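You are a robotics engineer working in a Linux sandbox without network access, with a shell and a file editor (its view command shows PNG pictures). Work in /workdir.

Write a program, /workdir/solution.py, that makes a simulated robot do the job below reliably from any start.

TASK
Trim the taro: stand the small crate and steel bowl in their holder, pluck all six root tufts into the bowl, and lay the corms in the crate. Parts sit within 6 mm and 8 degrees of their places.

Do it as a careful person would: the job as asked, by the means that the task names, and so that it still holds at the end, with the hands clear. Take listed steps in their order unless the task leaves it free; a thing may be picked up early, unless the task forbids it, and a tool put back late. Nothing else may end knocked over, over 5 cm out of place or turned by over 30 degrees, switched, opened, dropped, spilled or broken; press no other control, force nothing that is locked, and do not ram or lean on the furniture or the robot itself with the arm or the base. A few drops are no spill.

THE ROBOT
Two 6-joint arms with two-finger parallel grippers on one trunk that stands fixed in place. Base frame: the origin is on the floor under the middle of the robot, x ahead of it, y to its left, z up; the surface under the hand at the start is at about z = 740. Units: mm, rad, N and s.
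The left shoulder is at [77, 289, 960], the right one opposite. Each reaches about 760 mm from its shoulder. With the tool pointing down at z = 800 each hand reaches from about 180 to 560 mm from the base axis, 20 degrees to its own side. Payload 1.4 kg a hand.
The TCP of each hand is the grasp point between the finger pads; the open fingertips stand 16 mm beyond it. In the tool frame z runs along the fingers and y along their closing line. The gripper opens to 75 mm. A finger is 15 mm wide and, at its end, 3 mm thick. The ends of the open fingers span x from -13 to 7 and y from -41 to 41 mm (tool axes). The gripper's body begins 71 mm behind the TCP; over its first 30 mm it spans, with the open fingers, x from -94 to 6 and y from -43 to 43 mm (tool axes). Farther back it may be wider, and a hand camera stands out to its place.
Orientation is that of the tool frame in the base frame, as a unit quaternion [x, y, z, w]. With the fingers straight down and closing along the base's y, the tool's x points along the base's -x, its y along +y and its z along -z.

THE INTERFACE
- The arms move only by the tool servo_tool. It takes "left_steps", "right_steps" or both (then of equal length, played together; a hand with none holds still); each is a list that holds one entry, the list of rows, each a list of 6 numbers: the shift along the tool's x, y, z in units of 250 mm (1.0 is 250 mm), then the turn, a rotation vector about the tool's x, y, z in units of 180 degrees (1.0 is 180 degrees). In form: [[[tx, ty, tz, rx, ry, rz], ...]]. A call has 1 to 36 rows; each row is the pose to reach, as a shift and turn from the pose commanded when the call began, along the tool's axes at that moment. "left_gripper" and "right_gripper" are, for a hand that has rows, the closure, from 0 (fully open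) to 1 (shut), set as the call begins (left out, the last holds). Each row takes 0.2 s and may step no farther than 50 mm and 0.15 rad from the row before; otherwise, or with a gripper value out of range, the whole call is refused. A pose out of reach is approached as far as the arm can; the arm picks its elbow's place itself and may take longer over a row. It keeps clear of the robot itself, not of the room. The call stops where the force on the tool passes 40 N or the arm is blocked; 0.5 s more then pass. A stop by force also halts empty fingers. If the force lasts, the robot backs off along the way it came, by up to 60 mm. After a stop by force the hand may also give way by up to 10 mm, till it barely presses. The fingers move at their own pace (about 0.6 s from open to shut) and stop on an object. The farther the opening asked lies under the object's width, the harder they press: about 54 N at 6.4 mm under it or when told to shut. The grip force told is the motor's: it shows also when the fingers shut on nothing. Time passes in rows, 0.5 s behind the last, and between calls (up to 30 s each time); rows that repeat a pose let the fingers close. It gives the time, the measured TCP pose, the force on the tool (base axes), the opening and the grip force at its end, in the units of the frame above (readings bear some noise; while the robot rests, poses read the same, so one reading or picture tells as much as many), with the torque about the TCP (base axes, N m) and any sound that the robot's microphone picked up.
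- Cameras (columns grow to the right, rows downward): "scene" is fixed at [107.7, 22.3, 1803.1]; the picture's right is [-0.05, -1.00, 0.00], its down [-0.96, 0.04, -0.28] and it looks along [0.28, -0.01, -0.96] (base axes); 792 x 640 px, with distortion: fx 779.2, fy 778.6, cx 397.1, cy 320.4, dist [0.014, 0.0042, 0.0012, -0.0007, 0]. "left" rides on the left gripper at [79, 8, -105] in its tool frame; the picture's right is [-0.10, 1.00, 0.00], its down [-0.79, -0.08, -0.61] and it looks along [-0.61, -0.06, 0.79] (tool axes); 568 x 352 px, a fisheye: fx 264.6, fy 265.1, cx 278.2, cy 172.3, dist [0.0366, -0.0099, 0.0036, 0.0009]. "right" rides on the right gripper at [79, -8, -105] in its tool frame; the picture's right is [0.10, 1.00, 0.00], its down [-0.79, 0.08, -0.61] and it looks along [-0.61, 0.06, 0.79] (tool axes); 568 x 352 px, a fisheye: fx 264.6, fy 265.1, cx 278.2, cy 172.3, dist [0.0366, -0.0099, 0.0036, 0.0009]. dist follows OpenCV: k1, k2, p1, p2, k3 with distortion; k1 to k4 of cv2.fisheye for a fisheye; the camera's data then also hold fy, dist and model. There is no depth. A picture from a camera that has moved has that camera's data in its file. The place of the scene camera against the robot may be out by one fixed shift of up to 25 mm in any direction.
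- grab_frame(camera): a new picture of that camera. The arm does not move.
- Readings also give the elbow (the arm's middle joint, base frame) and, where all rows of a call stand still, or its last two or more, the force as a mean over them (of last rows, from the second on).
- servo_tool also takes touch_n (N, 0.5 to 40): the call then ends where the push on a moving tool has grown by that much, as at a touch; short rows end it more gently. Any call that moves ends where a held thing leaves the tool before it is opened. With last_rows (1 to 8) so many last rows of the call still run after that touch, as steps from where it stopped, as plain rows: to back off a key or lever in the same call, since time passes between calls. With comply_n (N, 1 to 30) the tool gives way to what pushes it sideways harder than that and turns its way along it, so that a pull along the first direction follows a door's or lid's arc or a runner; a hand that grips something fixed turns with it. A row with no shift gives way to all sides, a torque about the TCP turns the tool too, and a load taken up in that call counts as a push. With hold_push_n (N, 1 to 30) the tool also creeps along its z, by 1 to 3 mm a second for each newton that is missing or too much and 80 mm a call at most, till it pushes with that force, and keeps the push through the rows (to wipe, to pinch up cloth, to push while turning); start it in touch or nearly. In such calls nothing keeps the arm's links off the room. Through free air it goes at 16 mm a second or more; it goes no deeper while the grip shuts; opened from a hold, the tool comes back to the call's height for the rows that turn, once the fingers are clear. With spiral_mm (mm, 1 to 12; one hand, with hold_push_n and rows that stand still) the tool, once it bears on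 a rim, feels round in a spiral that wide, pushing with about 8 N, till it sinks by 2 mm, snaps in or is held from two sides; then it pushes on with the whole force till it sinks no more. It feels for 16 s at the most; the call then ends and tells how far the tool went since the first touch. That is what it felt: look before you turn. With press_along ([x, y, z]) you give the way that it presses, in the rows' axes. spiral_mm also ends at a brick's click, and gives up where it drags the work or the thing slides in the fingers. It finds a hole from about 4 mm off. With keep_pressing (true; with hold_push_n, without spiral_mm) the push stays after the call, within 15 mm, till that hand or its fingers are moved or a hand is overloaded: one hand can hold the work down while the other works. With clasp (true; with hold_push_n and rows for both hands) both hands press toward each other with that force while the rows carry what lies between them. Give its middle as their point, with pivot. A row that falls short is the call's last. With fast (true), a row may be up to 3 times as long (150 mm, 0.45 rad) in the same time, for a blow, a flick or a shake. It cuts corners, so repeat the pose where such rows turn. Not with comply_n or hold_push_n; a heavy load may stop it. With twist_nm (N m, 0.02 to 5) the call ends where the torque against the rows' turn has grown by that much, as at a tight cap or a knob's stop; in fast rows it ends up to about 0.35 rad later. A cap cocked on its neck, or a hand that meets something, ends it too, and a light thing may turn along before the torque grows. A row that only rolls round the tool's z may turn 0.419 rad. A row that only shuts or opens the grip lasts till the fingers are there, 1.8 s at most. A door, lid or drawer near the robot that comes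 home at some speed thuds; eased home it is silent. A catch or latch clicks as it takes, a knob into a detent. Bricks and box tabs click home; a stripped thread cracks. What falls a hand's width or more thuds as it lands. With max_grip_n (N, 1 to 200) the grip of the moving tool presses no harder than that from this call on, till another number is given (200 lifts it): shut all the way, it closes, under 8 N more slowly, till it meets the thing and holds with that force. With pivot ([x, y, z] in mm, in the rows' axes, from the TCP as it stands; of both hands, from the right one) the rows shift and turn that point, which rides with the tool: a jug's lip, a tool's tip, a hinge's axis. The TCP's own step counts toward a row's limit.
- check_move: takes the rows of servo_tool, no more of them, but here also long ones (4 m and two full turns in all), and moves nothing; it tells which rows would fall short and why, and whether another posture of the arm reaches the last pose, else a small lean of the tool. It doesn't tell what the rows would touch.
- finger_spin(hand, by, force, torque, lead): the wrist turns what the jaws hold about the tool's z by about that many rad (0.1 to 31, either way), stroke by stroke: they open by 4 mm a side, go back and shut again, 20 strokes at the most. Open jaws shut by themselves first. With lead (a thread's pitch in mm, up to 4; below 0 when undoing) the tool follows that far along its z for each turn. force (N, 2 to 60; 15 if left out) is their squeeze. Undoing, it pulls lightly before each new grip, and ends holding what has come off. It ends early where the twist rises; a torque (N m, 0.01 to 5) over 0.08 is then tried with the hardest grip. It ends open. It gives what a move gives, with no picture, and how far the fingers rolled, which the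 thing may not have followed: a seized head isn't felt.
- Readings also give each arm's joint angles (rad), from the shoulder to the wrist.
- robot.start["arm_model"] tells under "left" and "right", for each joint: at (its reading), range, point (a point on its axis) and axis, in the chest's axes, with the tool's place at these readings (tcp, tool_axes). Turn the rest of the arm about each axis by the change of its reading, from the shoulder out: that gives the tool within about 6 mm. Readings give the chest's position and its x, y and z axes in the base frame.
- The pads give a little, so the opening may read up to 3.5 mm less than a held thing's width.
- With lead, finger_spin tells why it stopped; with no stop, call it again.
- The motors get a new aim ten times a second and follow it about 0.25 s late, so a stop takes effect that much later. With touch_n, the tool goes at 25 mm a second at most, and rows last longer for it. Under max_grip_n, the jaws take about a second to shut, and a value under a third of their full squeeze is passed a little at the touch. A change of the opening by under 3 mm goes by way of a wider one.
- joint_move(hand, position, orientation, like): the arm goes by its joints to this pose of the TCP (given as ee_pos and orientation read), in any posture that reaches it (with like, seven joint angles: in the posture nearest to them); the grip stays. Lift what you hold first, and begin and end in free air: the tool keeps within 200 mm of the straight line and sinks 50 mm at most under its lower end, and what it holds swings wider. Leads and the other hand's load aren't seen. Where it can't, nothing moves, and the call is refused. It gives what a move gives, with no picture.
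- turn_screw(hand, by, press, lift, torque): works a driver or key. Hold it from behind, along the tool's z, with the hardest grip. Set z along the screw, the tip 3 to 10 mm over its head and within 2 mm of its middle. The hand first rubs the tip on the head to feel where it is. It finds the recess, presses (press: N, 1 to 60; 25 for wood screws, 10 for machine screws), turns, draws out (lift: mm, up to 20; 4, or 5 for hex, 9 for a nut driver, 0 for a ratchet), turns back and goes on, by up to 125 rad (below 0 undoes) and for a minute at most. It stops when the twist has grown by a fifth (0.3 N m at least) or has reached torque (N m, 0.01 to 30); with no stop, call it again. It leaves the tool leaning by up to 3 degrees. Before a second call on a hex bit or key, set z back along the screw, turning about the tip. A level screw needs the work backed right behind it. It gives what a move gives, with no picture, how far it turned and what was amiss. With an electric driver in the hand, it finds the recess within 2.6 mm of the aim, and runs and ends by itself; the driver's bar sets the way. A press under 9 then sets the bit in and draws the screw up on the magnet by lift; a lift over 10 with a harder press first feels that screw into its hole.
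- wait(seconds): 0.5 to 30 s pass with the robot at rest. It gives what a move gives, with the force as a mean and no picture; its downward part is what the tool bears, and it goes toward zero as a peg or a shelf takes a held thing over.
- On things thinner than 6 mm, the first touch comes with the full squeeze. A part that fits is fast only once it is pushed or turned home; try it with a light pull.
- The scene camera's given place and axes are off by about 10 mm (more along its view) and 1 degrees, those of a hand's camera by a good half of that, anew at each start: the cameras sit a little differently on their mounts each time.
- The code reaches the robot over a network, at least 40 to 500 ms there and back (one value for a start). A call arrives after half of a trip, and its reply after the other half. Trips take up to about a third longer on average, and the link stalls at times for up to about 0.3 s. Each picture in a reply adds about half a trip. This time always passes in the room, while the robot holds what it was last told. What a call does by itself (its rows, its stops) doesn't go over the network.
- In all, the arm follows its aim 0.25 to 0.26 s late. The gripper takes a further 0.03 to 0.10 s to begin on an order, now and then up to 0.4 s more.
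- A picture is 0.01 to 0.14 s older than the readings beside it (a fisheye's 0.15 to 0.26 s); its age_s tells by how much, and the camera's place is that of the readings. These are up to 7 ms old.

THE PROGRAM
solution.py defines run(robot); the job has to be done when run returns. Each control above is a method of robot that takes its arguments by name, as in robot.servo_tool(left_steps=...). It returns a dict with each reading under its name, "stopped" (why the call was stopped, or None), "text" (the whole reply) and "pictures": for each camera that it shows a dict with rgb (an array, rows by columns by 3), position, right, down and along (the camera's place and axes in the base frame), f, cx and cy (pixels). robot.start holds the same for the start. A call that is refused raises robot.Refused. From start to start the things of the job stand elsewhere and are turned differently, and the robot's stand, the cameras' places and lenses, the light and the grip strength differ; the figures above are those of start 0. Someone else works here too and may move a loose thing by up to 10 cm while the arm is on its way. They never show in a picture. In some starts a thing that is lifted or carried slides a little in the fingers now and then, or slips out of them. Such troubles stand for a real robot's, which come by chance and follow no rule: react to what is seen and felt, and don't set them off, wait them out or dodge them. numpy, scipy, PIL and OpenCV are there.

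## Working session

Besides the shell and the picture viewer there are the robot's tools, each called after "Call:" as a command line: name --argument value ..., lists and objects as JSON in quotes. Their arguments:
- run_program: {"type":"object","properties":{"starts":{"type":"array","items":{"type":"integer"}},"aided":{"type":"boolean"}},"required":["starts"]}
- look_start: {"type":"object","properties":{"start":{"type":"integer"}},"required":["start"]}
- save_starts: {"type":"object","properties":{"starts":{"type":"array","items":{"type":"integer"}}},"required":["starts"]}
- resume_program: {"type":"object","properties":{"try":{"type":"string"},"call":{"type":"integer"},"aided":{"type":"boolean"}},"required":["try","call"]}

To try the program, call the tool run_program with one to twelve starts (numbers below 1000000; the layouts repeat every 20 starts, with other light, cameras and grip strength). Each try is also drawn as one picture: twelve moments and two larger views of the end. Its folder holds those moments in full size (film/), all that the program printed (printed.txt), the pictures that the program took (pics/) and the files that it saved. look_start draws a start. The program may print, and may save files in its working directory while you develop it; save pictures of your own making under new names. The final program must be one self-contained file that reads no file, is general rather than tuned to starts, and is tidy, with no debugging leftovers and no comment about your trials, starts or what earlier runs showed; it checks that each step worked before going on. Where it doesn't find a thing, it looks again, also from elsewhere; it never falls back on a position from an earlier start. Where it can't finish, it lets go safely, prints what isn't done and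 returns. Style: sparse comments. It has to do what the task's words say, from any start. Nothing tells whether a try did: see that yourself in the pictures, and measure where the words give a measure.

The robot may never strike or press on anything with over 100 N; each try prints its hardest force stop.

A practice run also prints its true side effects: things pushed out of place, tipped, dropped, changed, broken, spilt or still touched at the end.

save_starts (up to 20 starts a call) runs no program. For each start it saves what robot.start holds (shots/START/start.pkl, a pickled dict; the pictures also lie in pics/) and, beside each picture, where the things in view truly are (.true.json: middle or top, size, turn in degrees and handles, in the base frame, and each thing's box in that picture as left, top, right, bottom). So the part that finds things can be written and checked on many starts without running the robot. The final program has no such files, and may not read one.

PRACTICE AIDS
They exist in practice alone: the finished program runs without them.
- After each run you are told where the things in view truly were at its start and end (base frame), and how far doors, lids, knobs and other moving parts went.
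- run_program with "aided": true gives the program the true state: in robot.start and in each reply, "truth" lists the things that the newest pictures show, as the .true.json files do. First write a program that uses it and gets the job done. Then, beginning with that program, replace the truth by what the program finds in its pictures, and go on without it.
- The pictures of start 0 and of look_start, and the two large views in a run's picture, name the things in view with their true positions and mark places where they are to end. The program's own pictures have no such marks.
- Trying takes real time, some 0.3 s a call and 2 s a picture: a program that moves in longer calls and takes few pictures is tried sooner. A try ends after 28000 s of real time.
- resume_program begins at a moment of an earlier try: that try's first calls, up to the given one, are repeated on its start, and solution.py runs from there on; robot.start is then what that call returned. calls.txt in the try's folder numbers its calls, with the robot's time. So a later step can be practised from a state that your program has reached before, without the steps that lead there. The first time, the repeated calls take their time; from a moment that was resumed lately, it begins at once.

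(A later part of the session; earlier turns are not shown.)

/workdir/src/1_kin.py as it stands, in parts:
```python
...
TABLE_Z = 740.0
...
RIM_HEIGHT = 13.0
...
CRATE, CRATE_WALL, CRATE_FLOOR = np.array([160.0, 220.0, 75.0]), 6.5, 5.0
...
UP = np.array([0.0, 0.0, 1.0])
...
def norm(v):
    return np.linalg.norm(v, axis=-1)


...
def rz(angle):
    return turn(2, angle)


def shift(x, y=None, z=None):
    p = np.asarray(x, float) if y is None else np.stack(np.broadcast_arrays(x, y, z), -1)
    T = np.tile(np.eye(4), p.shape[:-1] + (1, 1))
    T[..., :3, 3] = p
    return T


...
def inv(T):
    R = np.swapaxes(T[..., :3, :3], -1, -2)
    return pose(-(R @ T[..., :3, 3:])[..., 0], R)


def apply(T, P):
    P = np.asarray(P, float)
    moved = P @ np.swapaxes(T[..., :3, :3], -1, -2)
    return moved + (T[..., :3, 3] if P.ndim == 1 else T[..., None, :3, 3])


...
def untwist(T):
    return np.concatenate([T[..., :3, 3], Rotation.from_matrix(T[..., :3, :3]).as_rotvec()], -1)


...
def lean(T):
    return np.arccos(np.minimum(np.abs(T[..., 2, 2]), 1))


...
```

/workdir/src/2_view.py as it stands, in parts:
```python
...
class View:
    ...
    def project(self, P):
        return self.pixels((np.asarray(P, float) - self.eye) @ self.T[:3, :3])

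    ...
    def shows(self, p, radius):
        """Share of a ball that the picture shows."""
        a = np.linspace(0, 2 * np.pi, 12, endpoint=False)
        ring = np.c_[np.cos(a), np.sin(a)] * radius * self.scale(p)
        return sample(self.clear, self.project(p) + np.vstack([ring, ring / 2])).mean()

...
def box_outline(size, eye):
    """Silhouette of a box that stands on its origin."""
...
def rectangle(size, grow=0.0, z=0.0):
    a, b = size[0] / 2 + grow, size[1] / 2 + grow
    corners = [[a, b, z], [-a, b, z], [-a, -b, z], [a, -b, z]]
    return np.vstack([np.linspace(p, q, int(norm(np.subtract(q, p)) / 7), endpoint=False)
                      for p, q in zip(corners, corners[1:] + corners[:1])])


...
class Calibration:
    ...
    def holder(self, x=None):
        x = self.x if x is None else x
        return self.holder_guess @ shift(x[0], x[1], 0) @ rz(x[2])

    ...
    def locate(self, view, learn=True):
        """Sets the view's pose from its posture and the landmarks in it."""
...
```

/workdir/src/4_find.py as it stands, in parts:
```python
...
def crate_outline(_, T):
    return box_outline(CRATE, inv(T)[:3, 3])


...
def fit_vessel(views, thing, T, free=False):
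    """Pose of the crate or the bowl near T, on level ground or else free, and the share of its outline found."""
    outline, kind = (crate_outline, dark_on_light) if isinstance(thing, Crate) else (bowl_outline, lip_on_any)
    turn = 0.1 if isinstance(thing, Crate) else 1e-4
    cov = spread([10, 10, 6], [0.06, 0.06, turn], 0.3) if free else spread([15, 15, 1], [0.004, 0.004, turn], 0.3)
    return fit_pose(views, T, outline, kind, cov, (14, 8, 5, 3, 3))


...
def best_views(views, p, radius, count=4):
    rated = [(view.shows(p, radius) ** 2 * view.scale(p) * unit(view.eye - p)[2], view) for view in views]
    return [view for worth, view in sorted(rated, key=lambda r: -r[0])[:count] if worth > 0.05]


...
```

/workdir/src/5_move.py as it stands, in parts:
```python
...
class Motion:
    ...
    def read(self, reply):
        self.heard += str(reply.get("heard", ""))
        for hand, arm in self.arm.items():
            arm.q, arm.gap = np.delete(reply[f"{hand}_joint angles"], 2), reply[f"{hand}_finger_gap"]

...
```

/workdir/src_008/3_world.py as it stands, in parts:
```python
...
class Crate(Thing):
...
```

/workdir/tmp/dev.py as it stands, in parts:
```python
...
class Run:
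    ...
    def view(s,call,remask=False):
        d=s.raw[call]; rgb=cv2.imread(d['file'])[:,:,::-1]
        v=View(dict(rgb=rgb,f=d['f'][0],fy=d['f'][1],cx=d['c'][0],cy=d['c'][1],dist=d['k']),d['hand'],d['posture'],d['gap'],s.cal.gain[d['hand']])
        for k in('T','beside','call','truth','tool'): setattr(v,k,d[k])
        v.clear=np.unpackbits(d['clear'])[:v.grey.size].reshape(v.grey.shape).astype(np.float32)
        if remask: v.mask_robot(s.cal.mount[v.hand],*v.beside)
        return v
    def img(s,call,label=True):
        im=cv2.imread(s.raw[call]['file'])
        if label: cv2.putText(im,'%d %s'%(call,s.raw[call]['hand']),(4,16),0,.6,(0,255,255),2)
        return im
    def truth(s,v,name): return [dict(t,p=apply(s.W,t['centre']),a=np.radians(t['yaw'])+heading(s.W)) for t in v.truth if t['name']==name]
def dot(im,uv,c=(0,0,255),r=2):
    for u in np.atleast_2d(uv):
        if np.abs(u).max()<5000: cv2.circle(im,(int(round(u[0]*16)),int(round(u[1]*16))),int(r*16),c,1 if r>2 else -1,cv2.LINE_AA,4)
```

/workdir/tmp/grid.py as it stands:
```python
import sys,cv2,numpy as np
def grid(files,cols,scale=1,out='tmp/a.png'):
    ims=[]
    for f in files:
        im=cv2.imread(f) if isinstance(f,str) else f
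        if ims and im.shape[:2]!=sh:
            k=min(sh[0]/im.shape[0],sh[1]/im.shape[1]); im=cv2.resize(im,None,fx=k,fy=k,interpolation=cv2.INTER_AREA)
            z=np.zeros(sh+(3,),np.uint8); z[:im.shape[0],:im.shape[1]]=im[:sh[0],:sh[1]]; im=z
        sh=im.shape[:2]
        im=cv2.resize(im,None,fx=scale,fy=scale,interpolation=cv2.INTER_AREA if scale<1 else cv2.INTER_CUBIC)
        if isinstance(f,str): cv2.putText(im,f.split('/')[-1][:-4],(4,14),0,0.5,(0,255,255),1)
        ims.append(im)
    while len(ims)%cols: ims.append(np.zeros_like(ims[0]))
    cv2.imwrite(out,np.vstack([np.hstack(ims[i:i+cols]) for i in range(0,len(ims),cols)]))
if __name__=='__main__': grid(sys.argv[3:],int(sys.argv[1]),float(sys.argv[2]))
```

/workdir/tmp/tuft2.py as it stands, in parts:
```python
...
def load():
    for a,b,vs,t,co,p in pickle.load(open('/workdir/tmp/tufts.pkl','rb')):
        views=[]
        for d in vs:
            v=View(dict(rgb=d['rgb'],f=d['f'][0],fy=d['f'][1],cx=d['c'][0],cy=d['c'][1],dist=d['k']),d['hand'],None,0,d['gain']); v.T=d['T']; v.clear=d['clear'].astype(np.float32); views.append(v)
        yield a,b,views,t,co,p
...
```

View /workdir/tmp/a.png

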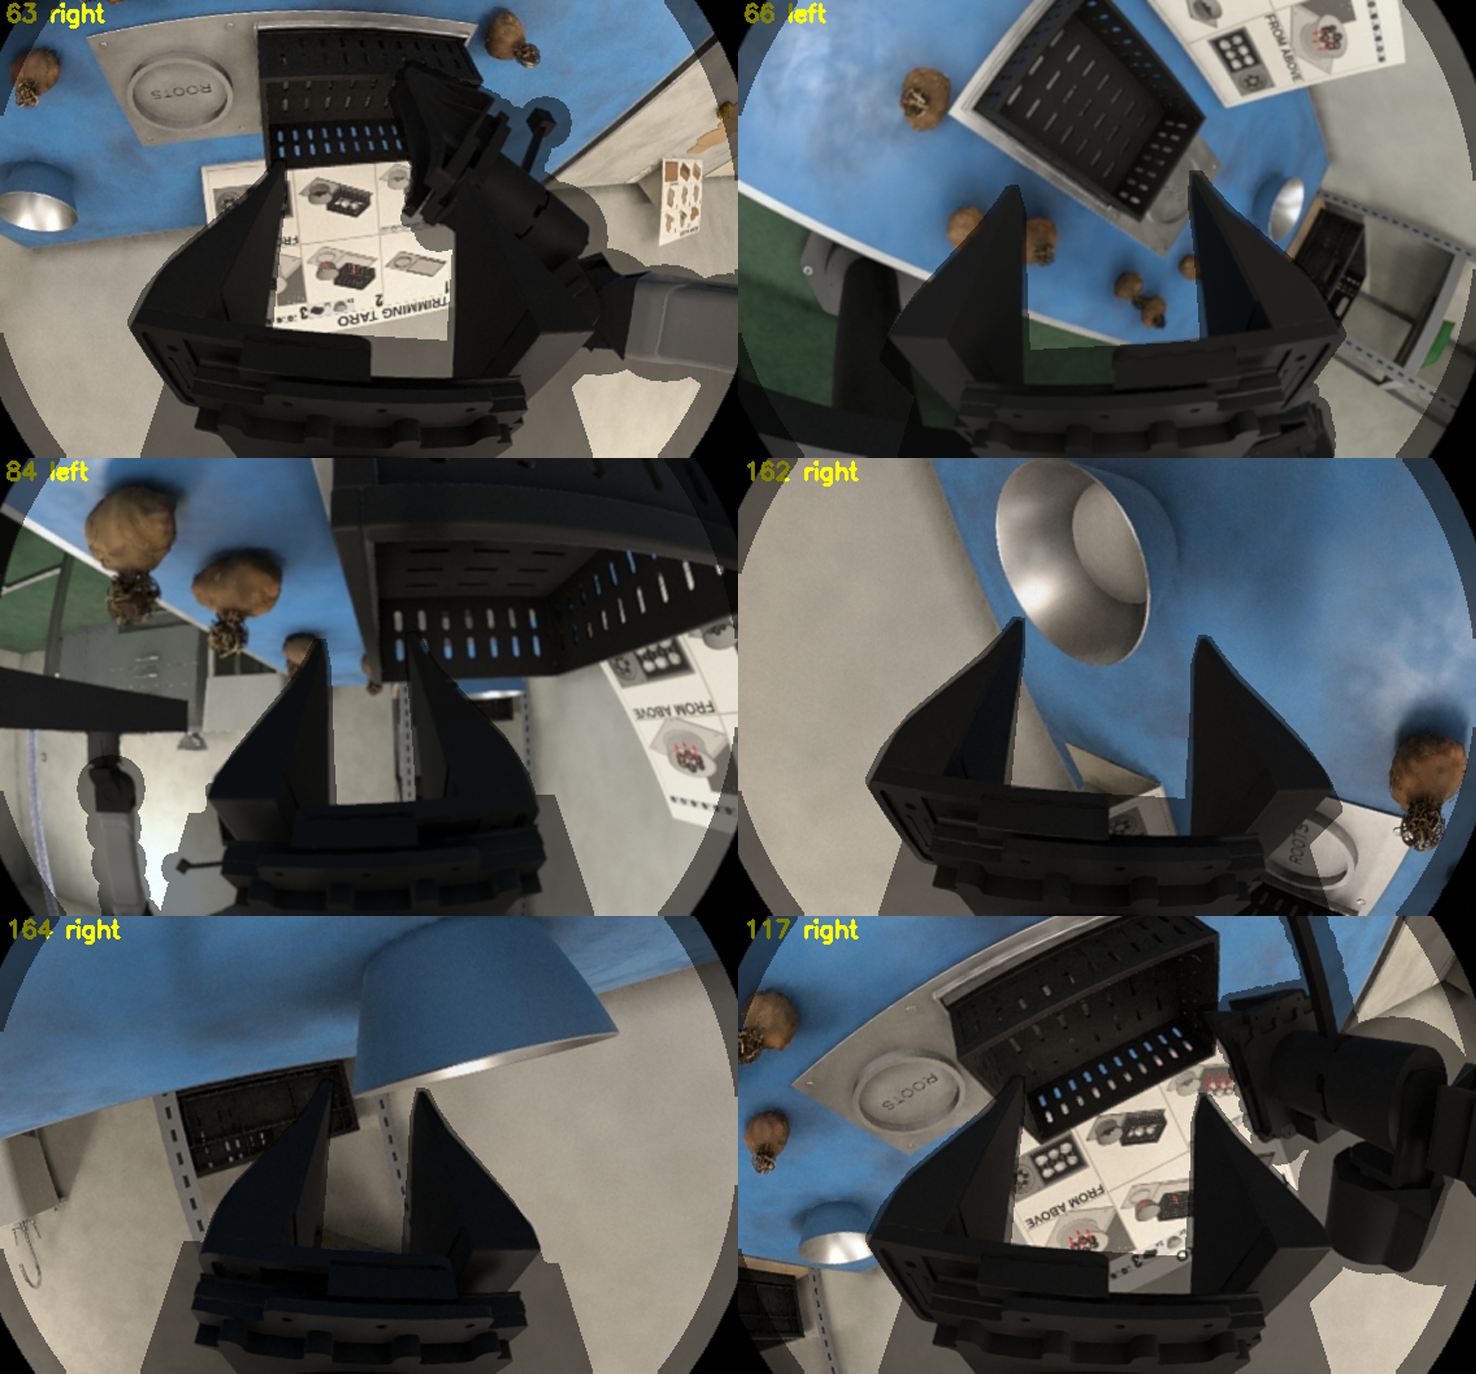

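```bash
cd /workdir && cat > tmp/s8.py <<'E'
exec(open('/workdir/tmp/dev.py').read())
note=lambda *a:None
R=Run('010_start8')
seat=R.cal.holder()@shift(Crate.place)
vs=[R.view(63),R.view(66)]
T0=seat
for T0 in (seat,seat@rz(np.pi)):
    T,share=fit_vessel(vs,Crate(T0),T0,free=True); print(share,untwist(inv(T0)@T)*[1,1,1,57,57,57])
for v in vs:
    T1,share=fit_vessel([v],Crate(T0),T0,free=True); print(share,untwist(inv(T0)@T1)*[1,1,1,57,57,57])
ims=[]
for v,c in zip(vs,(63,66)):
    im=cv2.resize(R.img(c),None,fx=2.6,fy=2.6,interpolation=cv2.INTER_CUBIC)
    t=R.truth(v,'small crate')[0]; Tt=shift(t['p']-[0,0,37.5])@rz(t['a']-np.pi/2)
    for TT,col in((T,(0,0,255)),(Tt,(0,255,0))):
        P=crate_outline(v,inv(v.T)@TT)[0]; dot(im,(v.project(apply(TT,P))+.5)*2.6-.5,col,1.5)
    ims.append(im[:620,250:1300])
grid(ims,1,1)
E
python tmp/s8.py; grep -h "refit \(crate\|bowl\) 1" runs/00[789]*/dev.txt runs/010*/dev.txt | awk '{print $4,$7}' | sort | awk '$2<0.6' | tr '\n' ' '; echo; grep -h "seated?" runs/00[89]*/dev.txt runs/010*/dev.txt | sed 's/.*share//' | tr -d '[]' | awk '{printf "%s xy %.1f z %.1f lean %s|", $1, sqrt($2*$2+$3*$3), $4, $6}' | fold -w 200
```

```text
0.92 [-2.85 -2.94  1.25 -0.33  3.15 -0.17]
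0.9166666666666666 [ 2.85  2.94  1.25  0.34 -3.15 -0.17]
0.9637681159420289 [-0.45  2.69 -1.45  0.27 -2.38 -0.07]
0.9875776397515528 [ 1.64  3.36 -1.49 -0.66 -0.53  0.15]
bowl 0.00 bowl 0.13 bowl 0.19 bowl 0.23 bowl 0.26 bowl 0.27 bowl 0.34 bowl 0.40 bowl 0.40 bowl 0.41 bowl 0.48 bowl 0.54 bowl 0.58 bowl 0.59 bowl 0.59 crate 0.03 crate 0.05 crate 0.14 crate 0.25 
0.93 xy 4.4 z 1.1 lean 1.6|0.79 xy 0.2 z 0.2 lean 0.9|0.95 xy 2.1 z 0.4 lean 1.3|0.71 xy 0.5 z -0.2 lean 1.4|0.75 xy 1.3 z -1.1 lean 2.0|0.81 xy 0.7 z -0.1 lean 0.6|0.93 xy 4.1 z -2.2 lean 0.3|0.54 xy
 0.7 z 0.3 lean 1.0|0.96 xy 3.4 z 1.6 lean 0.4|0.54 xy 3.2 z -1.8 lean 1.9|0.84 xy 3.2 z -0.3 lean 0.8|0.54 xy 4.0 z 0.6 lean 1.0|0.82 xy 1.5 z -1.9 lean 0.2|0.80 xy 2.3 z 1.3 lean 0.9|0.84 xy 4.7 z -
1.6 lean 0.3|0.75 xy 1.1 z -0.3 lean 0.9|0.79 xy 2.8 z 1.7 lean 0.9|0.52 xy 1.4 z -0.7 lean 0.2|0.87 xy 1.3 z -0.9 lean 0.1|0.87 xy 2.8 z 1.1 lean 0.5|0.87 xy 0.9 z -1.6 lean 0.6|0.62 xy 0.9 z -0.3 le
an 1.0|0.76 xy 1.7 z -1.1 lean 0.9|0.76 xy 0.7 z -2.2 lean 1.4|0.95 xy 3.9 z 0.2 lean 0.1|0.78 xy 0.7 z 0.3 lean 0.7|0.80 xy 3.1 z -1.6 lean 0.8|0.68 xy 0.9 z -0.4 lean 1.0|0.76 xy 4.2 z 0.3 lean 1.8|
0.69 xy 0.7 z -1.1 lean 1.1|0.90 xy 1.6 z 0.5 lean 0.4|0.73 xy 2.3 z 2.9 lean 0.2|0.80 xy 3.4 z -3.2 lean 0.6|0.50 xy 0.8 z -1.6 lean 0.6|0.88 xy 2.1 z -2.2 lean 0.5|0.83 xy 0.8 z 0.1 lean 0.9|0.93 xy
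 2.7 z 1.2 lean 0.4|0.81 xy 0.8 z 0.2 lean 0.8|0.78 xy 3.2 z 0.1 lean 0.3|0.80 xy 2.2 z -1.8 lean 1.4|0.87 xy 2.9 z -0.9 lean 0.7|0.79 xy 1.8 z 0.3 lean 0.9|0.94 xy 1.6 z 0.1 lean 1.4|0.73 xy 2.2 z -1
.0 lean 0.9|0.83 xy 3.3 z 0.3 lean 0.5|0.78 xy 3.3 z 1.9 lean 0.3|0.85 xy 3.0 z -0.7 lean 0.8|0.69 xy 0.7 z 0.0 lean 0.7|0.87 xy 1.4 z -2.5 lean 0.5|0.64 xy 1.5 z 0.3 lean 1.1|0.92 xy 4.1 z 1.2 lean 3
.2|0.88 xy 9.2 z 1.8 lean 2.7|0.95 xy 1.7 z -0.9 lean 0.7|
```

View /workdir/tmp/a.png

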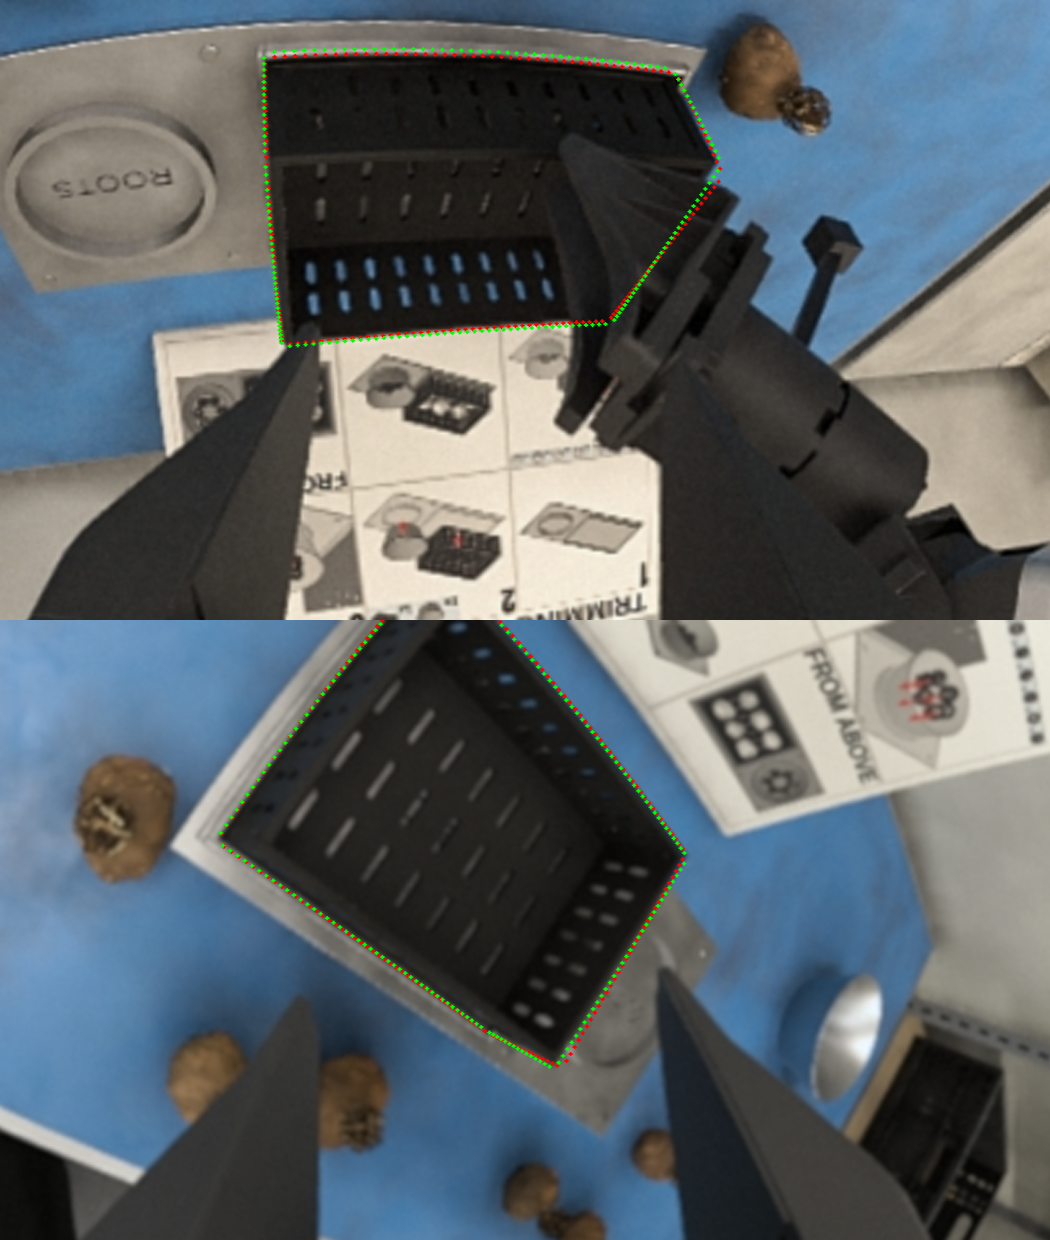

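```bash
cd /workdir && sed -n 1,60p src/1_kin.py; cat dev/log.py | head -80; cat > tmp/ends.py <<'E'
import pickle,glob,numpy as np,sys
H={0:(520,-70),1:(570,-70),2:(520,-20),3:(470,-70),4:(620,-120),5:(620,-70),6:(520,-170),7:(570,-120),8:(620,-70),9:(420,30),10:(620,-70),11:(470,-170),12:(570,-70),13:(520,-70),14:(570,-70),15:(470,-70),16:(570,30),17:(620,-70),18:(520,-170),19:(620,-120)}
for f in sorted(glob.glob('/workdir/runs/0*/log.pkl')):
    n=f.split('/')[-2]
    if n<'007': continue
    D=pickle.load(open(f,'rb')); s=int(n.split('start')[1])%20
    last={}
    for v in D['views']:
        for t in v.get('truth') or []: last[t['name']]=t
    c,b=last['small crate'],last['steel bowl']
    print(n,np.round(np.array(c['centre'])-[H[s][0],H[s][1]+80,780.5],1),c['yaw'],np.round(np.array(b['centre'])-[H[s][0],H[s][1]-125,774.5],1))
E
python tmp/ends.py
```

```text
"""Trim the taro.

The arms calibrate themselves on the holder, seat the crate and the bowl in it,
pluck each tuft hand against hand, and then lay the corms in the crate.
Units are mm, rad and N; poses are 4x4 matrices.
"""
import itertools
from contextlib import suppress
from functools import cached_property

import cv2
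import numpy as np
from scipy.optimize import least_squares
from scipy.spatial.distance import cdist
from scipy.spatial.transform import Rotation

# Sizes of the things of the job; places on the holder count from its middle.
TABLE_Z = 740.0
TABLE_TOP = np.array([73.0, 0.0, 0.0]), np.array([330.0, 660.0, 9.0])
PLATE = np.array([196.0, 410.0, 3.0])
RIM_HEIGHT = 13.0
FRAME_AT, RING_AT = np.array([0.0, 80.0, 3.0]), np.array([0.0, -125.0, 3.0])
CRATE, CRATE_WALL, CRATE_FLOOR = np.array([160.0, 220.0, 75.0]), 6.5, 5.0
BOWL_FOOT, BOWL_RIM, BOWL_HEIGHT = 50.0, 71.5, 63.0
CARD_WIDTH, CARD_SLANT, CARD_LEAN = 420.0, 305.0, 0.515
CORM_LONG, CORM_SHORT, TUFT_RADIUS, TUFT_OUT = 29.0, 22.0, 12.5, 34.0
CORM_COUNT = 6
CELLS = np.array([[x, y] for x in (31.0, -31.0) for y in (-66.0, 0.0, 66.0)])

SIDE = {"left": 1.0, "right": -1.0}
OTHER = {"left": "right", "right": "left"}
OPEN = 75.0
# The elbow is kept bent: in a straight arm the joints' friction reads as a large force.
Q_LOW = np.array([-2.583, -1.536, 0.6, -1.536, 0.035, -2.059])
Q_HIGH = np.array([3.019, 2.059, 3.054, 1.536, 3.107, 2.059])
UPPER_ARM, FOREARM, FOREARM_BEND = 264.0, np.hypot(245.0, 60.0), np.arctan2(60.0, 245.0)
UP = np.array([0.0, 0.0, 1.0])
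DOWN = np.diag([-1.0, 1.0, -1.0])


class Setback(Exception):
    """A step did not work out; the job looks again and goes on from what it sees."""


# ---------------------------------------------------------------- geometry

def norm(v):
    return np.linalg.norm(v, axis=-1)


def unit(v):
    v = np.asarray(v, float)
    return v / np.maximum(norm(v), 1e-12)[..., None]


def turn(axis, angle):
    angle = np.asarray(angle, float)
    i, j = (axis + 1) % 3, (axis + 2) % 3
    T = np.zeros(angle.shape + (4, 4))
    T[..., axis, axis] = T[..., 3, 3] = 1
import pickle, time, traceback
np.set_printoptions(precision=2,suppress=True,linewidth=200)
LOG=[]; VIEWS=[]; TXT=open('dev.txt','w'); NOW=[0.0,0]; TRUTH={}
def note(*a):
    print('[%d %.0fs]'%(NOW[1],NOW[0]),*a,file=TXT); TXT.flush()
    if a[0]=='SETBACK':
        NOW.append(1)
        if len(NOW)>2+9: raise RuntimeError('too many setbacks')
class Proxy:
    def __init__(s,robot):
        s._r=robot; s.start=robot.start; s.Refused=robot.Refused; s.last=robot.start
    def __getattr__(s,name):
        f=getattr(s._r,name)
        def call(**kw):
            rep=f(**kw); NOW[1]+=1
            if 'time' in rep: NOW[0]=rep['time']; s.last=rep
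            if rep.get('truth'): TRUTH['now']=rep['truth']
            LOG.append((name,kw,{k:v for k,v in rep.items() if k not in('pictures','text')}))
            if rep.get('stopped') or any('out of reach' in k for k in rep): note('STOP',rep['text'][:300])
            for k in rep:
                if 'sound' in k or 'hear' in k: note('SOUND',k,rep[k])
            return rep
        return call
keep=('hand','posture','gap','f','c','k','T','beside','call','truth','tool')
class Light:
    def __init__(s,v): vars(s).update({k:getattr(v,k) for k in keep}); s.clear=v.clear>.5
_snap=Motion.snap
def snap(self,hand,*a,**k):
    v=_snap(self,hand,*a,**k); v.call=NOW[1]; v.truth=LOG[-1][2].get('truth'); v.tool=self.tool(hand); VIEWS.append(v)
    if len(VIEWS)>40: VIEWS[-40]=Light(VIEWS[-40])
    return v
Motion.snap=snap
def dump(job):
    pickle.dump({'log':LOG,'start':{k:v for k,v in job.robot.start.items() if k!='pictures'},'cal':{k:v for k,v in vars(job.cal).items()},
      'views':[dict({k:getattr(v,k) for k in keep},clear=np.packbits(v.clear>.5)) for v in VIEWS]},open('log.pkl','wb'))

def gauge(job):
    c=[t['centre'] for t in job.robot.start.get('truth') or [] if t['name']=='taro corm' and t['size'][0]==65]
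    return job.cal.holder()@inv(shift(c[0][0]+170,c[0][1]-42,740)) if c else None
def check(job,thing,view):
    W=gauge(job)
    if W is None or not view.truth: return
    def err(name,p):
        ts=[t for t in view.truth if t['name']==name]
        if not ts: return 'unseen'
        t=min(ts,key=lambda t:norm(apply(W,t['centre'])-p)); return '%s yaw %.0f tilt %s'%((p-apply(W,t['centre'])).round(1),np.degrees(wrap(heading(thing.T)-heading(W)-np.radians(t['yaw']+90*(thing.name=='crate')),np.pi)),t['tilt'])
    name,z={'crate':('small crate',37.5),'bowl':('steel bowl',31.5),'corm':('taro corm',0),'tuft':('root tuft',0)}[thing.name]
    note('    truth err',thing.name,err(name,apply(thing.T,[0,0,z])),*(['tuft',err('root tuft',apply(thing.T,thing.tuft))] if getattr(thing,'tuft',None) is not None else []))
_settle=Motion.settle
def settle(self,hand,T,*a,**k):
    n=NOW[1]; e0=norm((self.tool(hand)-T)[:3,3]); e=_settle(self,hand,T,*a,**k); note('    settle %.1f -> %.1f in %d'%(e0,e,NOW[1]-n)); return e
Motion.settle=settle
def run(robot):
    job=Job(Proxy(robot))
    import builtins; out=builtins.print
    globals()['print']=lambda *a,**k: None if a and a[0]=='Setback:' else out(*a,**k)
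    try:
        job.work(); job.finish(); print("; ".join(job.left_to_do()) or "Done.")
    except Exception: note(traceback.format_exc()); print(traceback.format_exc()[-500:])
    finally: dump(job)
007_start0 [-2.   0.   0.5] -90.0 [0.  1.  0.5]
007_start1 [-3.   2.   0.5] 89.0 [-1.   0.   0.5]
007_start10 [-3.  -2.   0.5] -90.0 [ 0.  -1.   0.5]
007_start7 [-2.  -2.   0.5] 90.0 [-1.   0.   0.5]
008_start11 [-4.  -3.   0.5] -90.0 [-1.  -1.   0.5]
008_start2 [-3.  -3.   0.5] -90.0 [-2.  -1.   0.5]
008_start3 [-3.  -3.   0.5] 90.0 [0.  0.  0.5]
008_start4 [-1.  -3.   0.5] -90.0 [-1.  -1.   0.5]
008_start5 [-4.  -1.   0.5] -90.0 [ 0.  -1.   0.5]
008_start6 [-1.  -3.   0.5] 90.0 [-1.   0.   0.5]
008_start8 [-4.   0.   0.5] -90.0 [-2.   0.   0.5]
008_start9 [ 2.  -3.   0.5] -90.0 [ 0.  -1.   0.5]
009_start12 [0.  3.  0.5] -90.0 [-1.   1.   0.5]
009_start14 [-1.   1.   0.5] 90.0 [-2.   1.   0.5]
009_start15 [0.  3.  0.5] 90.0 [0.  0.  0.5]
009_start16 [-4.  -3.   0.5] -90.0 [0.  0.  0.5]
009_start17 [0.  2.  0.5] 89.0 [ 0.  -1.   0.5]
009_start18 [ 1.  -1.   0.5] -90.0 [-2.   0.   0.5]
009_start8 [-2.   1.   0.5] -90.0 [-2.   0.   0.5]
010_start12 [-2.  -3.   0.5] -90.0 [-1.   0.   0.5]
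010_start13 [-4.  -3.   0.5] 90.0 [-1.  -1.   0.5]
010_start17 [-2.   1.   0.5] 89.0 [-2.   0.   0.5]
010_start19 [-1.   2.   0.5] 90.0 [0.  0.  0.5]
010_start25 [-1.   2.   0.5] -90.0 [-2.   0.   0.5]
010_start4 [-3.   2.   0.5] -90.0 [0.  0.  0.5]
010_start6 [-2.   2.   0.5] 90.0 [ 0.  -1.   0.5]
010_start8 [ 1.  -1.   0.5] -90.0 [ 132.  -282.    -3.5]
```

```bash
cd /workdir && cat > tmp/seat.py <<'E'
exec(open('/workdir/tmp/dev.py').read())
import re
note=lambda *a:None
cases=[]
for f in sorted(glob.glob('/workdir/runs/0*/dev.txt')):
    n=f.split('/')[-2]
    if n<'007' or not os.path.exists(f.replace('dev.txt','log.pkl')): continue
    L=open(f).read().split('\n'); R=None
    for i,l in enumerate(L):
        if 'seated?' in l:
            R=R or Run(n); c=int(l[1:].split()[0]); cs=[k for k in R.calls if k<=c][-2:]
            kind=Crate if 'crate' in L[i+1] else Bowl
            vs=[R.view(k) for k in cs]; t=[t for v in vs for t in R.truth(v,'small crate' if kind is Crate else 'steel bowl')][-1]
            seat=R.cal.holder()@shift(kind.place)
            cases.append((n,c,kind.name,vs,seat,t))
old=crate_outline
def new(view,T):
    o=box_outline(CRATE,inv(T)[:3,3]); return o[:,o[0][:,2]>RIM_HEIGHT+3]
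for n,c,name,vs,seat,t in cases:
    out=[]
    for o in (old,new) if name=='crate' else (old,):
        crate_outline=o
        kind=Crate if name=='crate' else Bowl
        T,share=fit_vessel(vs,kind(seat),seat,free=True); m=untwist(inv(seat)@T); top=apply(inv(seat)@T,UP*(75 if name=='crate' else 63))
        out.append('sh %.2f xy %4.1f z %4.1f lean %.1f topxy %.1f'%(share,norm(m[:2]),m[2],np.degrees(lean(T)),norm(top[:2])))
    if name=='crate' or t['tilt']: print(n,c,name,'tilt',t['tilt'],' | '.join(out))
E
python tmp/seat.py
```

```text
007_start0 66 crate tilt 0 sh 0.87 xy  1.5 z -0.2 lean 0.7 topxy 1.2 | sh 0.87 xy  1.5 z -0.8 lean 1.1 topxy 2.0
007_start1 102 crate tilt 3 sh 0.72 xy  8.6 z  7.6 lean 2.3 topxy 5.5 | sh 0.64 xy  6.1 z  6.6 lean 0.5 topxy 6.4
007_start1 153 crate tilt 0 sh 0.60 xy  4.6 z -1.4 lean 0.3 topxy 4.9 | sh 0.48 xy  4.3 z -1.1 lean 0.3 topxy 4.6
007_start10 82 crate tilt 3 sh 0.87 xy  6.8 z  3.6 lean 2.3 topxy 3.8 | sh 0.83 xy  7.6 z  3.6 lean 2.3 topxy 4.7
007_start10 155 crate tilt 0 sh 0.88 xy  0.3 z -0.9 lean 1.2 topxy 1.5 | sh 0.89 xy  2.1 z -0.3 lean 0.6 topxy 2.8
007_start7 81 crate tilt 3 sh 0.81 xy  5.9 z  4.0 lean 1.6 topxy 4.3 | sh 0.88 xy  5.2 z  4.9 lean 0.9 topxy 4.2
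007_start7 125 crate tilt 0 sh 0.89 xy  3.6 z  0.0 lean 1.5 topxy 3.5 | sh 0.87 xy  3.8 z  0.2 lean 1.7 topxy 3.7
008_start11 67 crate tilt 0 sh 0.91 xy  4.6 z  1.4 lean 1.9 topxy 2.4 | sh 0.89 xy  3.9 z -1.9 lean 0.1 topxy 3.9
008_start2 63 crate tilt 0 sh 0.95 xy  2.1 z  0.4 lean 1.3 topxy 0.5 | sh 0.98 xy  2.6 z -1.2 lean 1.0 topxy 2.2
008_start3 62 crate tilt 0 sh 0.75 xy  1.3 z -1.1 lean 2.0 topxy 1.8 | sh 0.91 xy  5.3 z -4.0 lean 1.2 topxy 5.3
008_start4 64 crate tilt 0 sh 0.93 xy  4.1 z -2.3 lean 0.3 topxy 4.1 | sh 0.92 xy  4.2 z -1.9 lean 0.3 topxy 4.1
008_start5 73 crate tilt 0 sh 0.96 xy  3.4 z  1.5 lean 0.4 topxy 2.9 | sh 0.93 xy  3.8 z -1.1 lean 0.3 topxy 3.8
008_start6 64 crate tilt 0 sh 0.84 xy  3.2 z -0.3 lean 0.8 topxy 4.1 | sh 0.84 xy  4.0 z -1.9 lean 0.2 topxy 4.3
008_start8 63 crate tilt 0 sh 0.82 xy  1.5 z -1.9 lean 0.2 topxy 1.8 | sh 0.94 xy  1.2 z -2.0 lean 0.2 topxy 1.5
008_start9 65 crate tilt 0 sh 0.84 xy  4.7 z -1.6 lean 0.3 topxy 4.3 | sh 0.92 xy  4.7 z -1.9 lean 0.2 topxy 4.4
009_start12 68 crate tilt 0 sh 0.79 xy  2.8 z  1.7 lean 0.9 topxy 3.9 | sh 0.73 xy  3.5 z -0.7 lean 0.6 topxy 4.3
009_start14 89 crate tilt 0 sh 0.87 xy  0.9 z -1.6 lean 0.6 topxy 1.8 | sh 0.80 xy  1.7 z -0.8 lean 1.3 topxy 3.3
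009_start15 63 crate tilt 0 sh 0.77 xy  1.7 z -1.1 lean 0.9 topxy 0.9 | sh 0.97 xy  2.2 z  0.1 lean 1.5 topxy 4.0
009_start16 63 crate tilt 0 sh 0.95 xy  3.9 z  0.2 lean 0.1 topxy 3.7 | sh 0.96 xy  4.1 z -1.4 lean 0.1 topxy 4.1
009_start17 63 crate tilt 0 sh 0.80 xy  3.1 z -1.6 lean 0.8 topxy 2.9 | sh 0.88 xy  3.4 z -1.7 lean 0.7 topxy 2.7
009_start18 81 crate tilt 0 sh 0.76 xy  4.2 z  0.3 lean 1.8 topxy 6.0 | sh 0.93 xy  5.1 z  0.9 lean 1.3 topxy 5.2
009_start8 64 crate tilt 0 sh 0.88 xy  2.1 z -2.2 lean 0.5 topxy 2.7 | sh 0.93 xy  1.8 z -2.1 lean 0.2 topxy 1.9
010_start12 65 crate tilt 0 sh 0.93 xy  2.7 z  1.2 lean 0.4 topxy 2.6 | sh 0.91 xy  3.4 z -1.3 lean 0.2 topxy 3.4
010_start13 63 crate tilt 0 sh 0.78 xy  3.2 z  0.1 lean 0.3 topxy 2.9 | sh 0.89 xy  5.8 z  0.5 lean 2.3 topxy 8.6
010_start17 64 crate tilt 0 sh 0.80 xy  2.1 z -0.9 lean 1.1 topxy 1.0 | sh 0.97 xy  3.3 z -1.6 lean 1.0 topxy 2.2
010_start19 66 crate tilt 0 sh 0.94 xy  1.6 z  0.1 lean 1.4 topxy 2.0 | sh 0.96 xy  1.1 z -1.2 lean 0.4 topxy 1.5
010_start25 71 crate tilt 0 sh 0.83 xy  3.3 z  0.3 lean 0.5 topxy 3.0 | sh 0.88 xy  2.1 z -1.2 lean 0.3 topxy 2.4
010_start4 64 crate tilt 0 sh 0.85 xy  3.0 z -0.7 lean 0.8 topxy 2.1 | sh 0.92 xy  2.7 z -1.6 lean 0.8 topxy 1.8
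010_start6 64 crate tilt 0 sh 0.87 xy  1.4 z -2.5 lean 0.5 topxy 2.0 | sh 0.92 xy  1.6 z -2.9 lean 0.4 topxy 1.3
010_start8 67 crate tilt 0 sh 0.92 xy  4.1 z  1.3 lean 3.2 topxy 2.8 | sh 0.97 xy  3.7 z -2.4 lean 0.9 topxy 2.7
010_start8 121 crate tilt 3 sh 0.88 xy  9.2 z  1.8 lean 2.7 topxy 6.1 | sh 0.88 xy 10.0 z  1.9 lean 2.1 topxy 8.0
010_start8 159 crate tilt 0 sh 0.95 xy  1.7 z -0.9 lean 0.7 topxy 2.3 | sh 0.97 xy  2.2 z -1.7 lean 0.5 topxy 2.4
```

```bash
cd /workdir && cat > tmp/seat.py <<'E'
exec(open('/workdir/tmp/dev.py').read())
import re
note=lambda *a:None
old=crate_outline
def new(view,T):
    o=box_outline(CRATE,inv(T)[:3,3]); return o[:,o[0][:,2]>RIM_HEIGHT+3]
for f in sorted(glob.glob('/workdir/runs/0*/dev.txt')):
    n=f.split('/')[-2]
    if n<'007' or not os.path.exists(f.replace('dev.txt','log.pkl')): continue
    L=open(f).read().split('\n'); R=None
    for i,l in enumerate(L):
        if 'seated?' in l and 'crate' in L[i+1]:
            R=R or Run(n); c=int(l[1:].split()[0]); cs=[k for k in R.calls if k<=c][-2:]
            vs=[R.view(k) for k in cs]; t=[t for v in vs for t in R.truth(v,'small crate')][-1]
            seat=R.cal.holder()@shift(Crate.place)
            more=[]
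            for k in [k for k in R.calls if k>c][:14]:
                v=R.view(k); tt=R.truth(v,'small crate')
                if tt and norm(tt[0]['p']-t['p'])>1.5: break
                if v.shows(seat[:3,3]+60*UP,90)>0.6 and norm(v.eye-seat[:3,3])<520: R.cal.locate(v,learn=False); more.append(v)
            more=best_views(more,seat[:3,3]+60*UP,90,2)
            out=[]
            for o,V in ((new,vs),(old,vs+more),(new,vs+more)):
                crate_outline=o
                T,share=fit_vessel(V,Crate(seat),seat,free=True); m=untwist(inv(seat)@T); top=apply(inv(seat)@T,rectangle(CRATE))[:,2].max()
                out.append('xy %4.1f z %4.1f lean %.1f hi %4.1f'%(norm(m[:2]),m[2],np.degrees(lean(T)),top))
            print(n[1:3]+n[9:],c,'tilt',t['tilt'],len(more),' | '.join(out))
E
python tmp/seat.py
```

```text
070 66 tilt 0 2 xy  1.5 z -0.8 lean 1.1 hi  1.3 | xy  2.1 z  0.1 lean 0.3 hi  0.6 | xy  2.2 z  0.1 lean 0.2 hi  0.4
071 102 tilt 3 2 xy  6.1 z  6.6 lean 0.5 hi  7.8 | xy  9.0 z  7.6 lean 3.0 hi 12.4 | xy  8.9 z  6.4 lean 3.3 hi 12.6
071 153 tilt 0 2 xy  4.3 z -1.1 lean 0.3 hi -0.6 | xy  4.5 z -1.3 lean 0.7 hi  0.2 | xy  4.7 z -1.5 lean 0.8 hi  0.2
0710 82 tilt 3 2 xy  7.6 z  3.6 lean 2.3 hi  8.3 | xy  7.4 z  3.8 lean 2.9 hi  8.7 | xy  7.8 z  3.8 lean 2.9 hi  8.8
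0710 155 tilt 0 2 xy  2.1 z -0.3 lean 0.6 hi  1.1 | xy  0.6 z -0.4 lean 0.4 hi  0.3 | xy  0.7 z -0.6 lean 0.6 hi  0.2
077 81 tilt 3 2 xy  5.2 z  4.9 lean 0.9 hi  6.3 | xy  7.1 z  3.7 lean 3.0 hi  8.3 | xy  7.1 z  3.9 lean 2.9 hi  8.4
077 125 tilt 0 2 xy  3.8 z  0.2 lean 1.7 hi  2.8 | xy  3.2 z -0.4 lean 0.6 hi  1.0 | xy  2.8 z -0.1 lean 0.5 hi  1.0
0811 67 tilt 0 2 xy  3.9 z -1.9 lean 0.1 hi -1.7 | xy  4.4 z  0.9 lean 1.7 hi  4.1 | xy  3.3 z -1.5 lean 0.6 hi -0.2
082 63 tilt 0 2 xy  2.6 z -1.2 lean 1.0 hi  1.1 | xy  2.5 z  0.1 lean 0.4 hi  0.9 | xy  2.5 z  0.0 lean 0.5 hi  1.0
083 62 tilt 0 2 xy  5.3 z -4.0 lean 1.2 hi -1.2 | xy  1.3 z -1.0 lean 0.5 hi  0.2 | xy  1.4 z -0.5 lean 0.6 hi  1.0
084 64 tilt 0 2 xy  4.2 z -1.9 lean 0.3 hi -1.2 | xy  4.1 z -1.5 lean 0.2 hi -1.1 | xy  3.8 z -0.7 lean 0.2 hi -0.3
085 73 tilt 0 2 xy  3.8 z -1.1 lean 0.3 hi -0.4 | xy  2.9 z  1.7 lean 0.4 hi  2.6 | xy  2.7 z  0.9 lean 0.1 hi  1.1
086 64 tilt 0 1 xy  4.0 z -1.9 lean 0.2 hi -1.4 | xy  3.2 z -0.7 lean 0.7 hi  0.7 | xy  4.0 z -1.9 lean 0.3 hi -1.2
088 63 tilt 0 1 xy  1.2 z -2.0 lean 0.2 hi -1.5 | xy  1.8 z -0.1 lean 0.2 hi  0.4 | xy  1.5 z -1.0 lean 0.3 hi -0.5
089 65 tilt 0 2 xy  4.7 z -1.9 lean 0.2 hi -1.5 | xy  4.2 z -0.7 lean 0.4 hi -0.0 | xy  4.5 z -1.3 lean 0.3 hi -0.5
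0912 68 tilt 0 2 xy  3.5 z -0.7 lean 0.6 hi  0.6 | xy  3.3 z -0.5 lean 0.7 hi  1.0 | xy  4.6 z -2.7 lean 1.0 hi -0.9
0914 89 tilt 0 2 xy  1.7 z -0.8 lean 1.3 hi  2.1 | xy  1.8 z -0.7 lean 1.8 hi  2.1 | xy  3.1 z -0.6 lean 1.8 hi  2.0
0915 63 tilt 0 2 xy  2.2 z  0.1 lean 1.5 hi  3.6 | xy  1.9 z -0.3 lean 0.6 hi  0.7 | xy  2.9 z -1.1 lean 0.1 hi -0.9
0916 63 tilt 0 2 xy  4.1 z -1.4 lean 0.1 hi -1.2 | xy  4.6 z -2.3 lean 0.7 hi -0.7 | xy  4.6 z -2.1 lean 0.8 hi -0.4
0917 63 tilt 0 1 xy  3.4 z -1.7 lean 0.7 hi  0.1 | xy  3.4 z -1.7 lean 1.1 hi  0.9 | xy  3.4 z -1.7 lean 0.9 hi  0.5
0918 81 tilt 0 2 xy  5.1 z  0.9 lean 1.3 hi  3.1 | xy  3.5 z -1.8 lean 0.4 hi -1.0 | xy  4.6 z -2.3 lean 0.9 hi -0.3
098 64 tilt 0 2 xy  1.8 z -2.1 lean 0.2 hi -1.7 | xy  2.1 z -1.6 lean 0.3 hi -1.1 | xy  1.8 z -1.5 lean 0.2 hi -1.0
1012 65 tilt 0 1 xy  3.4 z -1.3 lean 0.2 hi -0.9 | xy  4.7 z  3.4 lean 2.9 hi  7.6 | xy  2.4 z  0.0 lean 0.6 hi  1.4
1013 63 tilt 0 2 xy  5.8 z  0.5 lean 2.3 hi  6.0 | xy  3.3 z -0.5 lean 0.8 hi  1.5 | xy  3.3 z -0.8 lean 0.9 hi  1.3
1017 64 tilt 0 2 xy  3.3 z -1.6 lean 1.0 hi  0.5 | xy  2.7 z  1.1 lean 2.2 hi  4.7 | xy  3.5 z -1.5 lean 0.6 hi -0.2
1019 66 tilt 0 2 xy  1.1 z -1.2 lean 0.4 hi -0.3 | xy  1.1 z -0.9 lean 0.5 hi  0.1 | xy  0.9 z -1.8 lean 0.7 hi -0.2
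1025 71 tilt 0 2 xy  2.1 z -1.2 lean 0.3 hi -0.6 | xy  3.3 z -0.2 lean 0.5 hi  0.7 | xy  3.1 z -0.0 lean 0.3 hi  0.7
104 64 tilt 0 1 xy  2.7 z -1.6 lean 0.8 hi  0.3 | xy  2.9 z -1.0 lean 1.1 hi  1.2 | xy  2.8 z -1.6 lean 0.9 hi  0.1
106 64 tilt 0 0 xy  1.6 z -2.9 lean 0.4 hi -1.9 | xy  1.4 z -2.5 lean 0.5 hi -1.4 | xy  1.6 z -2.9 lean 0.4 hi -1.9
108 67 tilt 0 2 xy  3.7 z -2.4 lean 0.9 hi -0.3 | xy  3.8 z  1.0 lean 1.8 hi  3.7 | xy  3.3 z -0.1 lean 0.9 hi  1.7
108 121 tilt 3 2 xy 10.0 z  1.9 lean 2.1 hi  6.7 | xy  7.9 z  4.1 lean 3.0 hi  9.1 | xy  8.1 z  3.9 lean 3.0 hi  9.1
108 159 tilt 0 2 xy  2.2 z -1.7 lean 0.5 hi -0.6 | xy  1.4 z -0.3 lean 0.5 hi  0.7 | xy  2.1 z -1.6 lean 0.4 hi -0.6
```

```bash
cd /workdir && cat > tmp/refits.py <<'E'
exec(open('/workdir/tmp/dev.py').read())
note=lambda *a:None
old=crate_outline
def new(view,T):
    o=box_outline(CRATE,inv(T)[:3,3]); return o[:,apply(view.T@T,o[0])[:,2]>TABLE_Z+RIM_HEIGHT+3]
rng=np.random.default_rng(0); E={'old':[],'new':[]}; moved_={'crate':[],'bowl':[]}; low=[]
for f in sorted(glob.glob('/workdir/runs/0*/dev.txt')):
    n=f.split('/')[-2]
    if n<'007' or not os.path.exists(f.replace('dev.txt','log.pkl')): continue
    L=open(f).read().split('\n'); R=Run(n)
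    for i,l in enumerate(L):
        w=l.split()
        if 'refit' in l and w[3] in('crate','bowl') and w[4]=='1':
            c=int(w[0][1:]); v=R.view(c); ts=R.truth(v,'small crate' if w[3]=='crate' else 'steel bowl')
            if not ts: low.append((n,c,w[3],w[6],'unseen')); continue
            t=ts[0]; kind=Crate if w[3]=='crate' else Bowl
            Tt=shift(t['p']-UP*(37.5 if kind is Crate else 31.5))@rz(t['a']-np.pi/2)
            res={}
            T0=shift(*rng.normal(0,2.5,2),0)@Tt
            for name,o in (('old',old),('new',new)):
                crate_outline=o
                T,s=fit_vessel([v],kind(T0),T0,free=Tt[2,3]>TABLE_Z+2.5); res[name]=s
                if kind is Crate: E[name].append((norm((T-Tt)[:2,3]),s))
            if float(w[6])<0.45: low.append((n,c,w[3],w[6],'at truth %.2f %.2f'%(res['old'],res['new'])))
            for k in range(3):
                a=rng.uniform(0,6.28); T0=shift(rng.uniform(30,100)*np.array([np.cos(a),np.sin(a),0]))@Tt
                T,s=fit_vessel([v],kind(T0),T0); moved_[w[3]].append(s*(norm((T-T0)[:3,3])<25))
for k,e in E.items(): e=np.array(e); print(k,np.percentile(e[:,0],[50,90,100]),np.percentile(e[:,1],[0,3,10,50]))
for k,e in moved_.items(): print('moved',k,np.percentile(e,[50,75,90,95,100]))
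for l in low: print(*l)
E
python tmp/refits.py
```

```text
old [ 2.46  7.05 18.39] [0.09 0.59 0.65 0.94]
new [ 2.68  8.41 18.39] [0.05 0.57 0.65 0.93]
moved crate [0.08 0.3  0.43 0.57 0.82]
moved bowl [0.04 0.08 0.13 0.17 0.38]
007_start1 44 crate 0.03 at truth 0.89 0.97
007_start10 100 crate 0.05 at truth 0.09 0.05
009_start16 68 bowl 0.00 at truth 0.89 0.89
009_start18 44 crate 0.14 at truth 0.91 0.93
009_start8 97 bowl 0.40 at truth 0.38 0.38
010_start8 84 crate 0.25 at truth 0.78 0.78
010_start8 164 bowl 0.26 at truth 0.22 0.22
010_start8 187 bowl 0.23 at truth 0.24 0.24
010_start8 210 bowl 0.19 at truth 0.03 0.03
010_start8 233 bowl 0.34 at truth 0.30 0.30
010_start8 256 bowl 0.41 at truth 0.41 0.41
010_start8 284 bowl 0.27 at truth 0.17 0.17
010_start8 307 bowl 0.40 at truth 0.42 0.42
```

```bash
cd /workdir && awk -F'[][ ]' '$2>=88 && $2<=100' runs/010_start6/dev.txt | cut -c1-200; grep -h "tuft score" runs/00[89]*/dev.txt runs/010*/dev.txt | awk '{print $5}' | sort -n | awk '{printf "%s ",$1}' | cut -c1-400; cat > tmp/s6.py <<'E'
exec(open('/workdir/tmp/dev.py').read())
note=lambda *a:None
R=Run('010_start6'); cs=[c for c in R.calls if c<=97][-2:]+[c for c in R.calls if 97<c][1:3]
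ims=[]
for c in cs:
    v=R.view(c); ts=[t for t in R.truth(v,'root tuft')]
    cm=[t for t in R.truth(v,'taro corm') if t['size'][0]==55] if c<=97 else sorted(R.truth(v,'taro corm'),key=lambda t:norm(t['p']-v.eye))
    t=min(ts,key=lambda t:norm(t['p']-cm[0]['p'])); u=v.project(t['p']).round().astype(int); print(c,v.hand,u,norm(v.eye-t['p']),t['p']-cm[0]['p'],R.cal.gain[v.hand])
    def crop(a): 
        a=cv2.copyMakeBorder(a,60,60,60,60,cv2.BORDER_CONSTANT); return cv2.resize(a[u[1]+10:u[1]+110,u[0]+10:u[0]+110],None,fx=3.4,fy=3.4,interpolation=cv2.INTER_CUBIC)
    g=lambda a:cv2.cvtColor((a*255).astype(np.uint8),cv2.COLOR_GRAY2BGR)
    ims+=[crop(R.img(c,False)),crop(g(v.roots)),crop(g(v.brown))]
grid(ims,3,1)
E
python tmp/s6.py
```

```text
[92 215s]   seated? share 0.64 [ 0.03 -1.54  0.26] lean 1.1 askew 0.0
[92 215s]     truth err bowl [-0.5 -0.3 -0.3] yaw 74 tilt 0
[92 215s] STEP 0 6 6
[97 229s]   refit corm 1 share 0.80 [-1.03 -0.65 -0.05]
[97 229s]   refit corm 2 share 0.85 [-0.8  -0.34 -0.17]
[97 229s]   tuft score 0.38
[97 229s]     truth err corm [ 1.3 -0.8 -0.4] yaw 7 tilt 21
[97 229s] STEP 0 5 6
[100 242s]   refit corm 1 share 0.82 [0.26 0.84 0.07]
[100 242s]   tuft score 0.72
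[100 242s]     truth err corm [ 2.8  0.7 -1.1] yaw 11 tilt 22 tuft [ 1.3  2.3 -4.3] yaw 11 tilt 22
0.00 0.01 0.01 0.01 0.01 0.02 0.02 0.03 0.03 0.03 0.03 0.03 0.03 0.03 0.04 0.05 0.05 0.05 0.06 0.06 0.07 0.08 0.09 0.10 0.10 0.38 0.41 0.44 0.46 0.48 0.48 0.49 0.49 0.50 0.50 0.50 0.50 0.50 0.51 0.51 0.51 0.52 0.52 0.52 0.53 0.53 0.53 0.53 0.54 0.54 0.54 0.54 0.54 0.54 0.54 0.55 0.55 0.55 0.56 0.56 0.56 0.56 0.56 0.56 0.56 0.56 0.57 0.57 0.57 0.57 0.57 0.57 0.57 0.57 0.58 0.58 0.58 0.58 0.58 0.58 
95 left [246  83] 173.57525130849484 [  1.94 -11.01  31.  ] [1.   0.98 1.02]
97 left [291 111] 178.38898196977718 [  1.94 -11.01  31.  ] [1.   0.98 1.02]
102 right [ 146 -139] 139.6654082747069 [  1.94 -11.01  31.  ] [0.97 0.99 1.04]
108 left [268 115] 215.92502706413626 [ 13.82 -34.07   6.  ] [1.   0.98 1.02]
```

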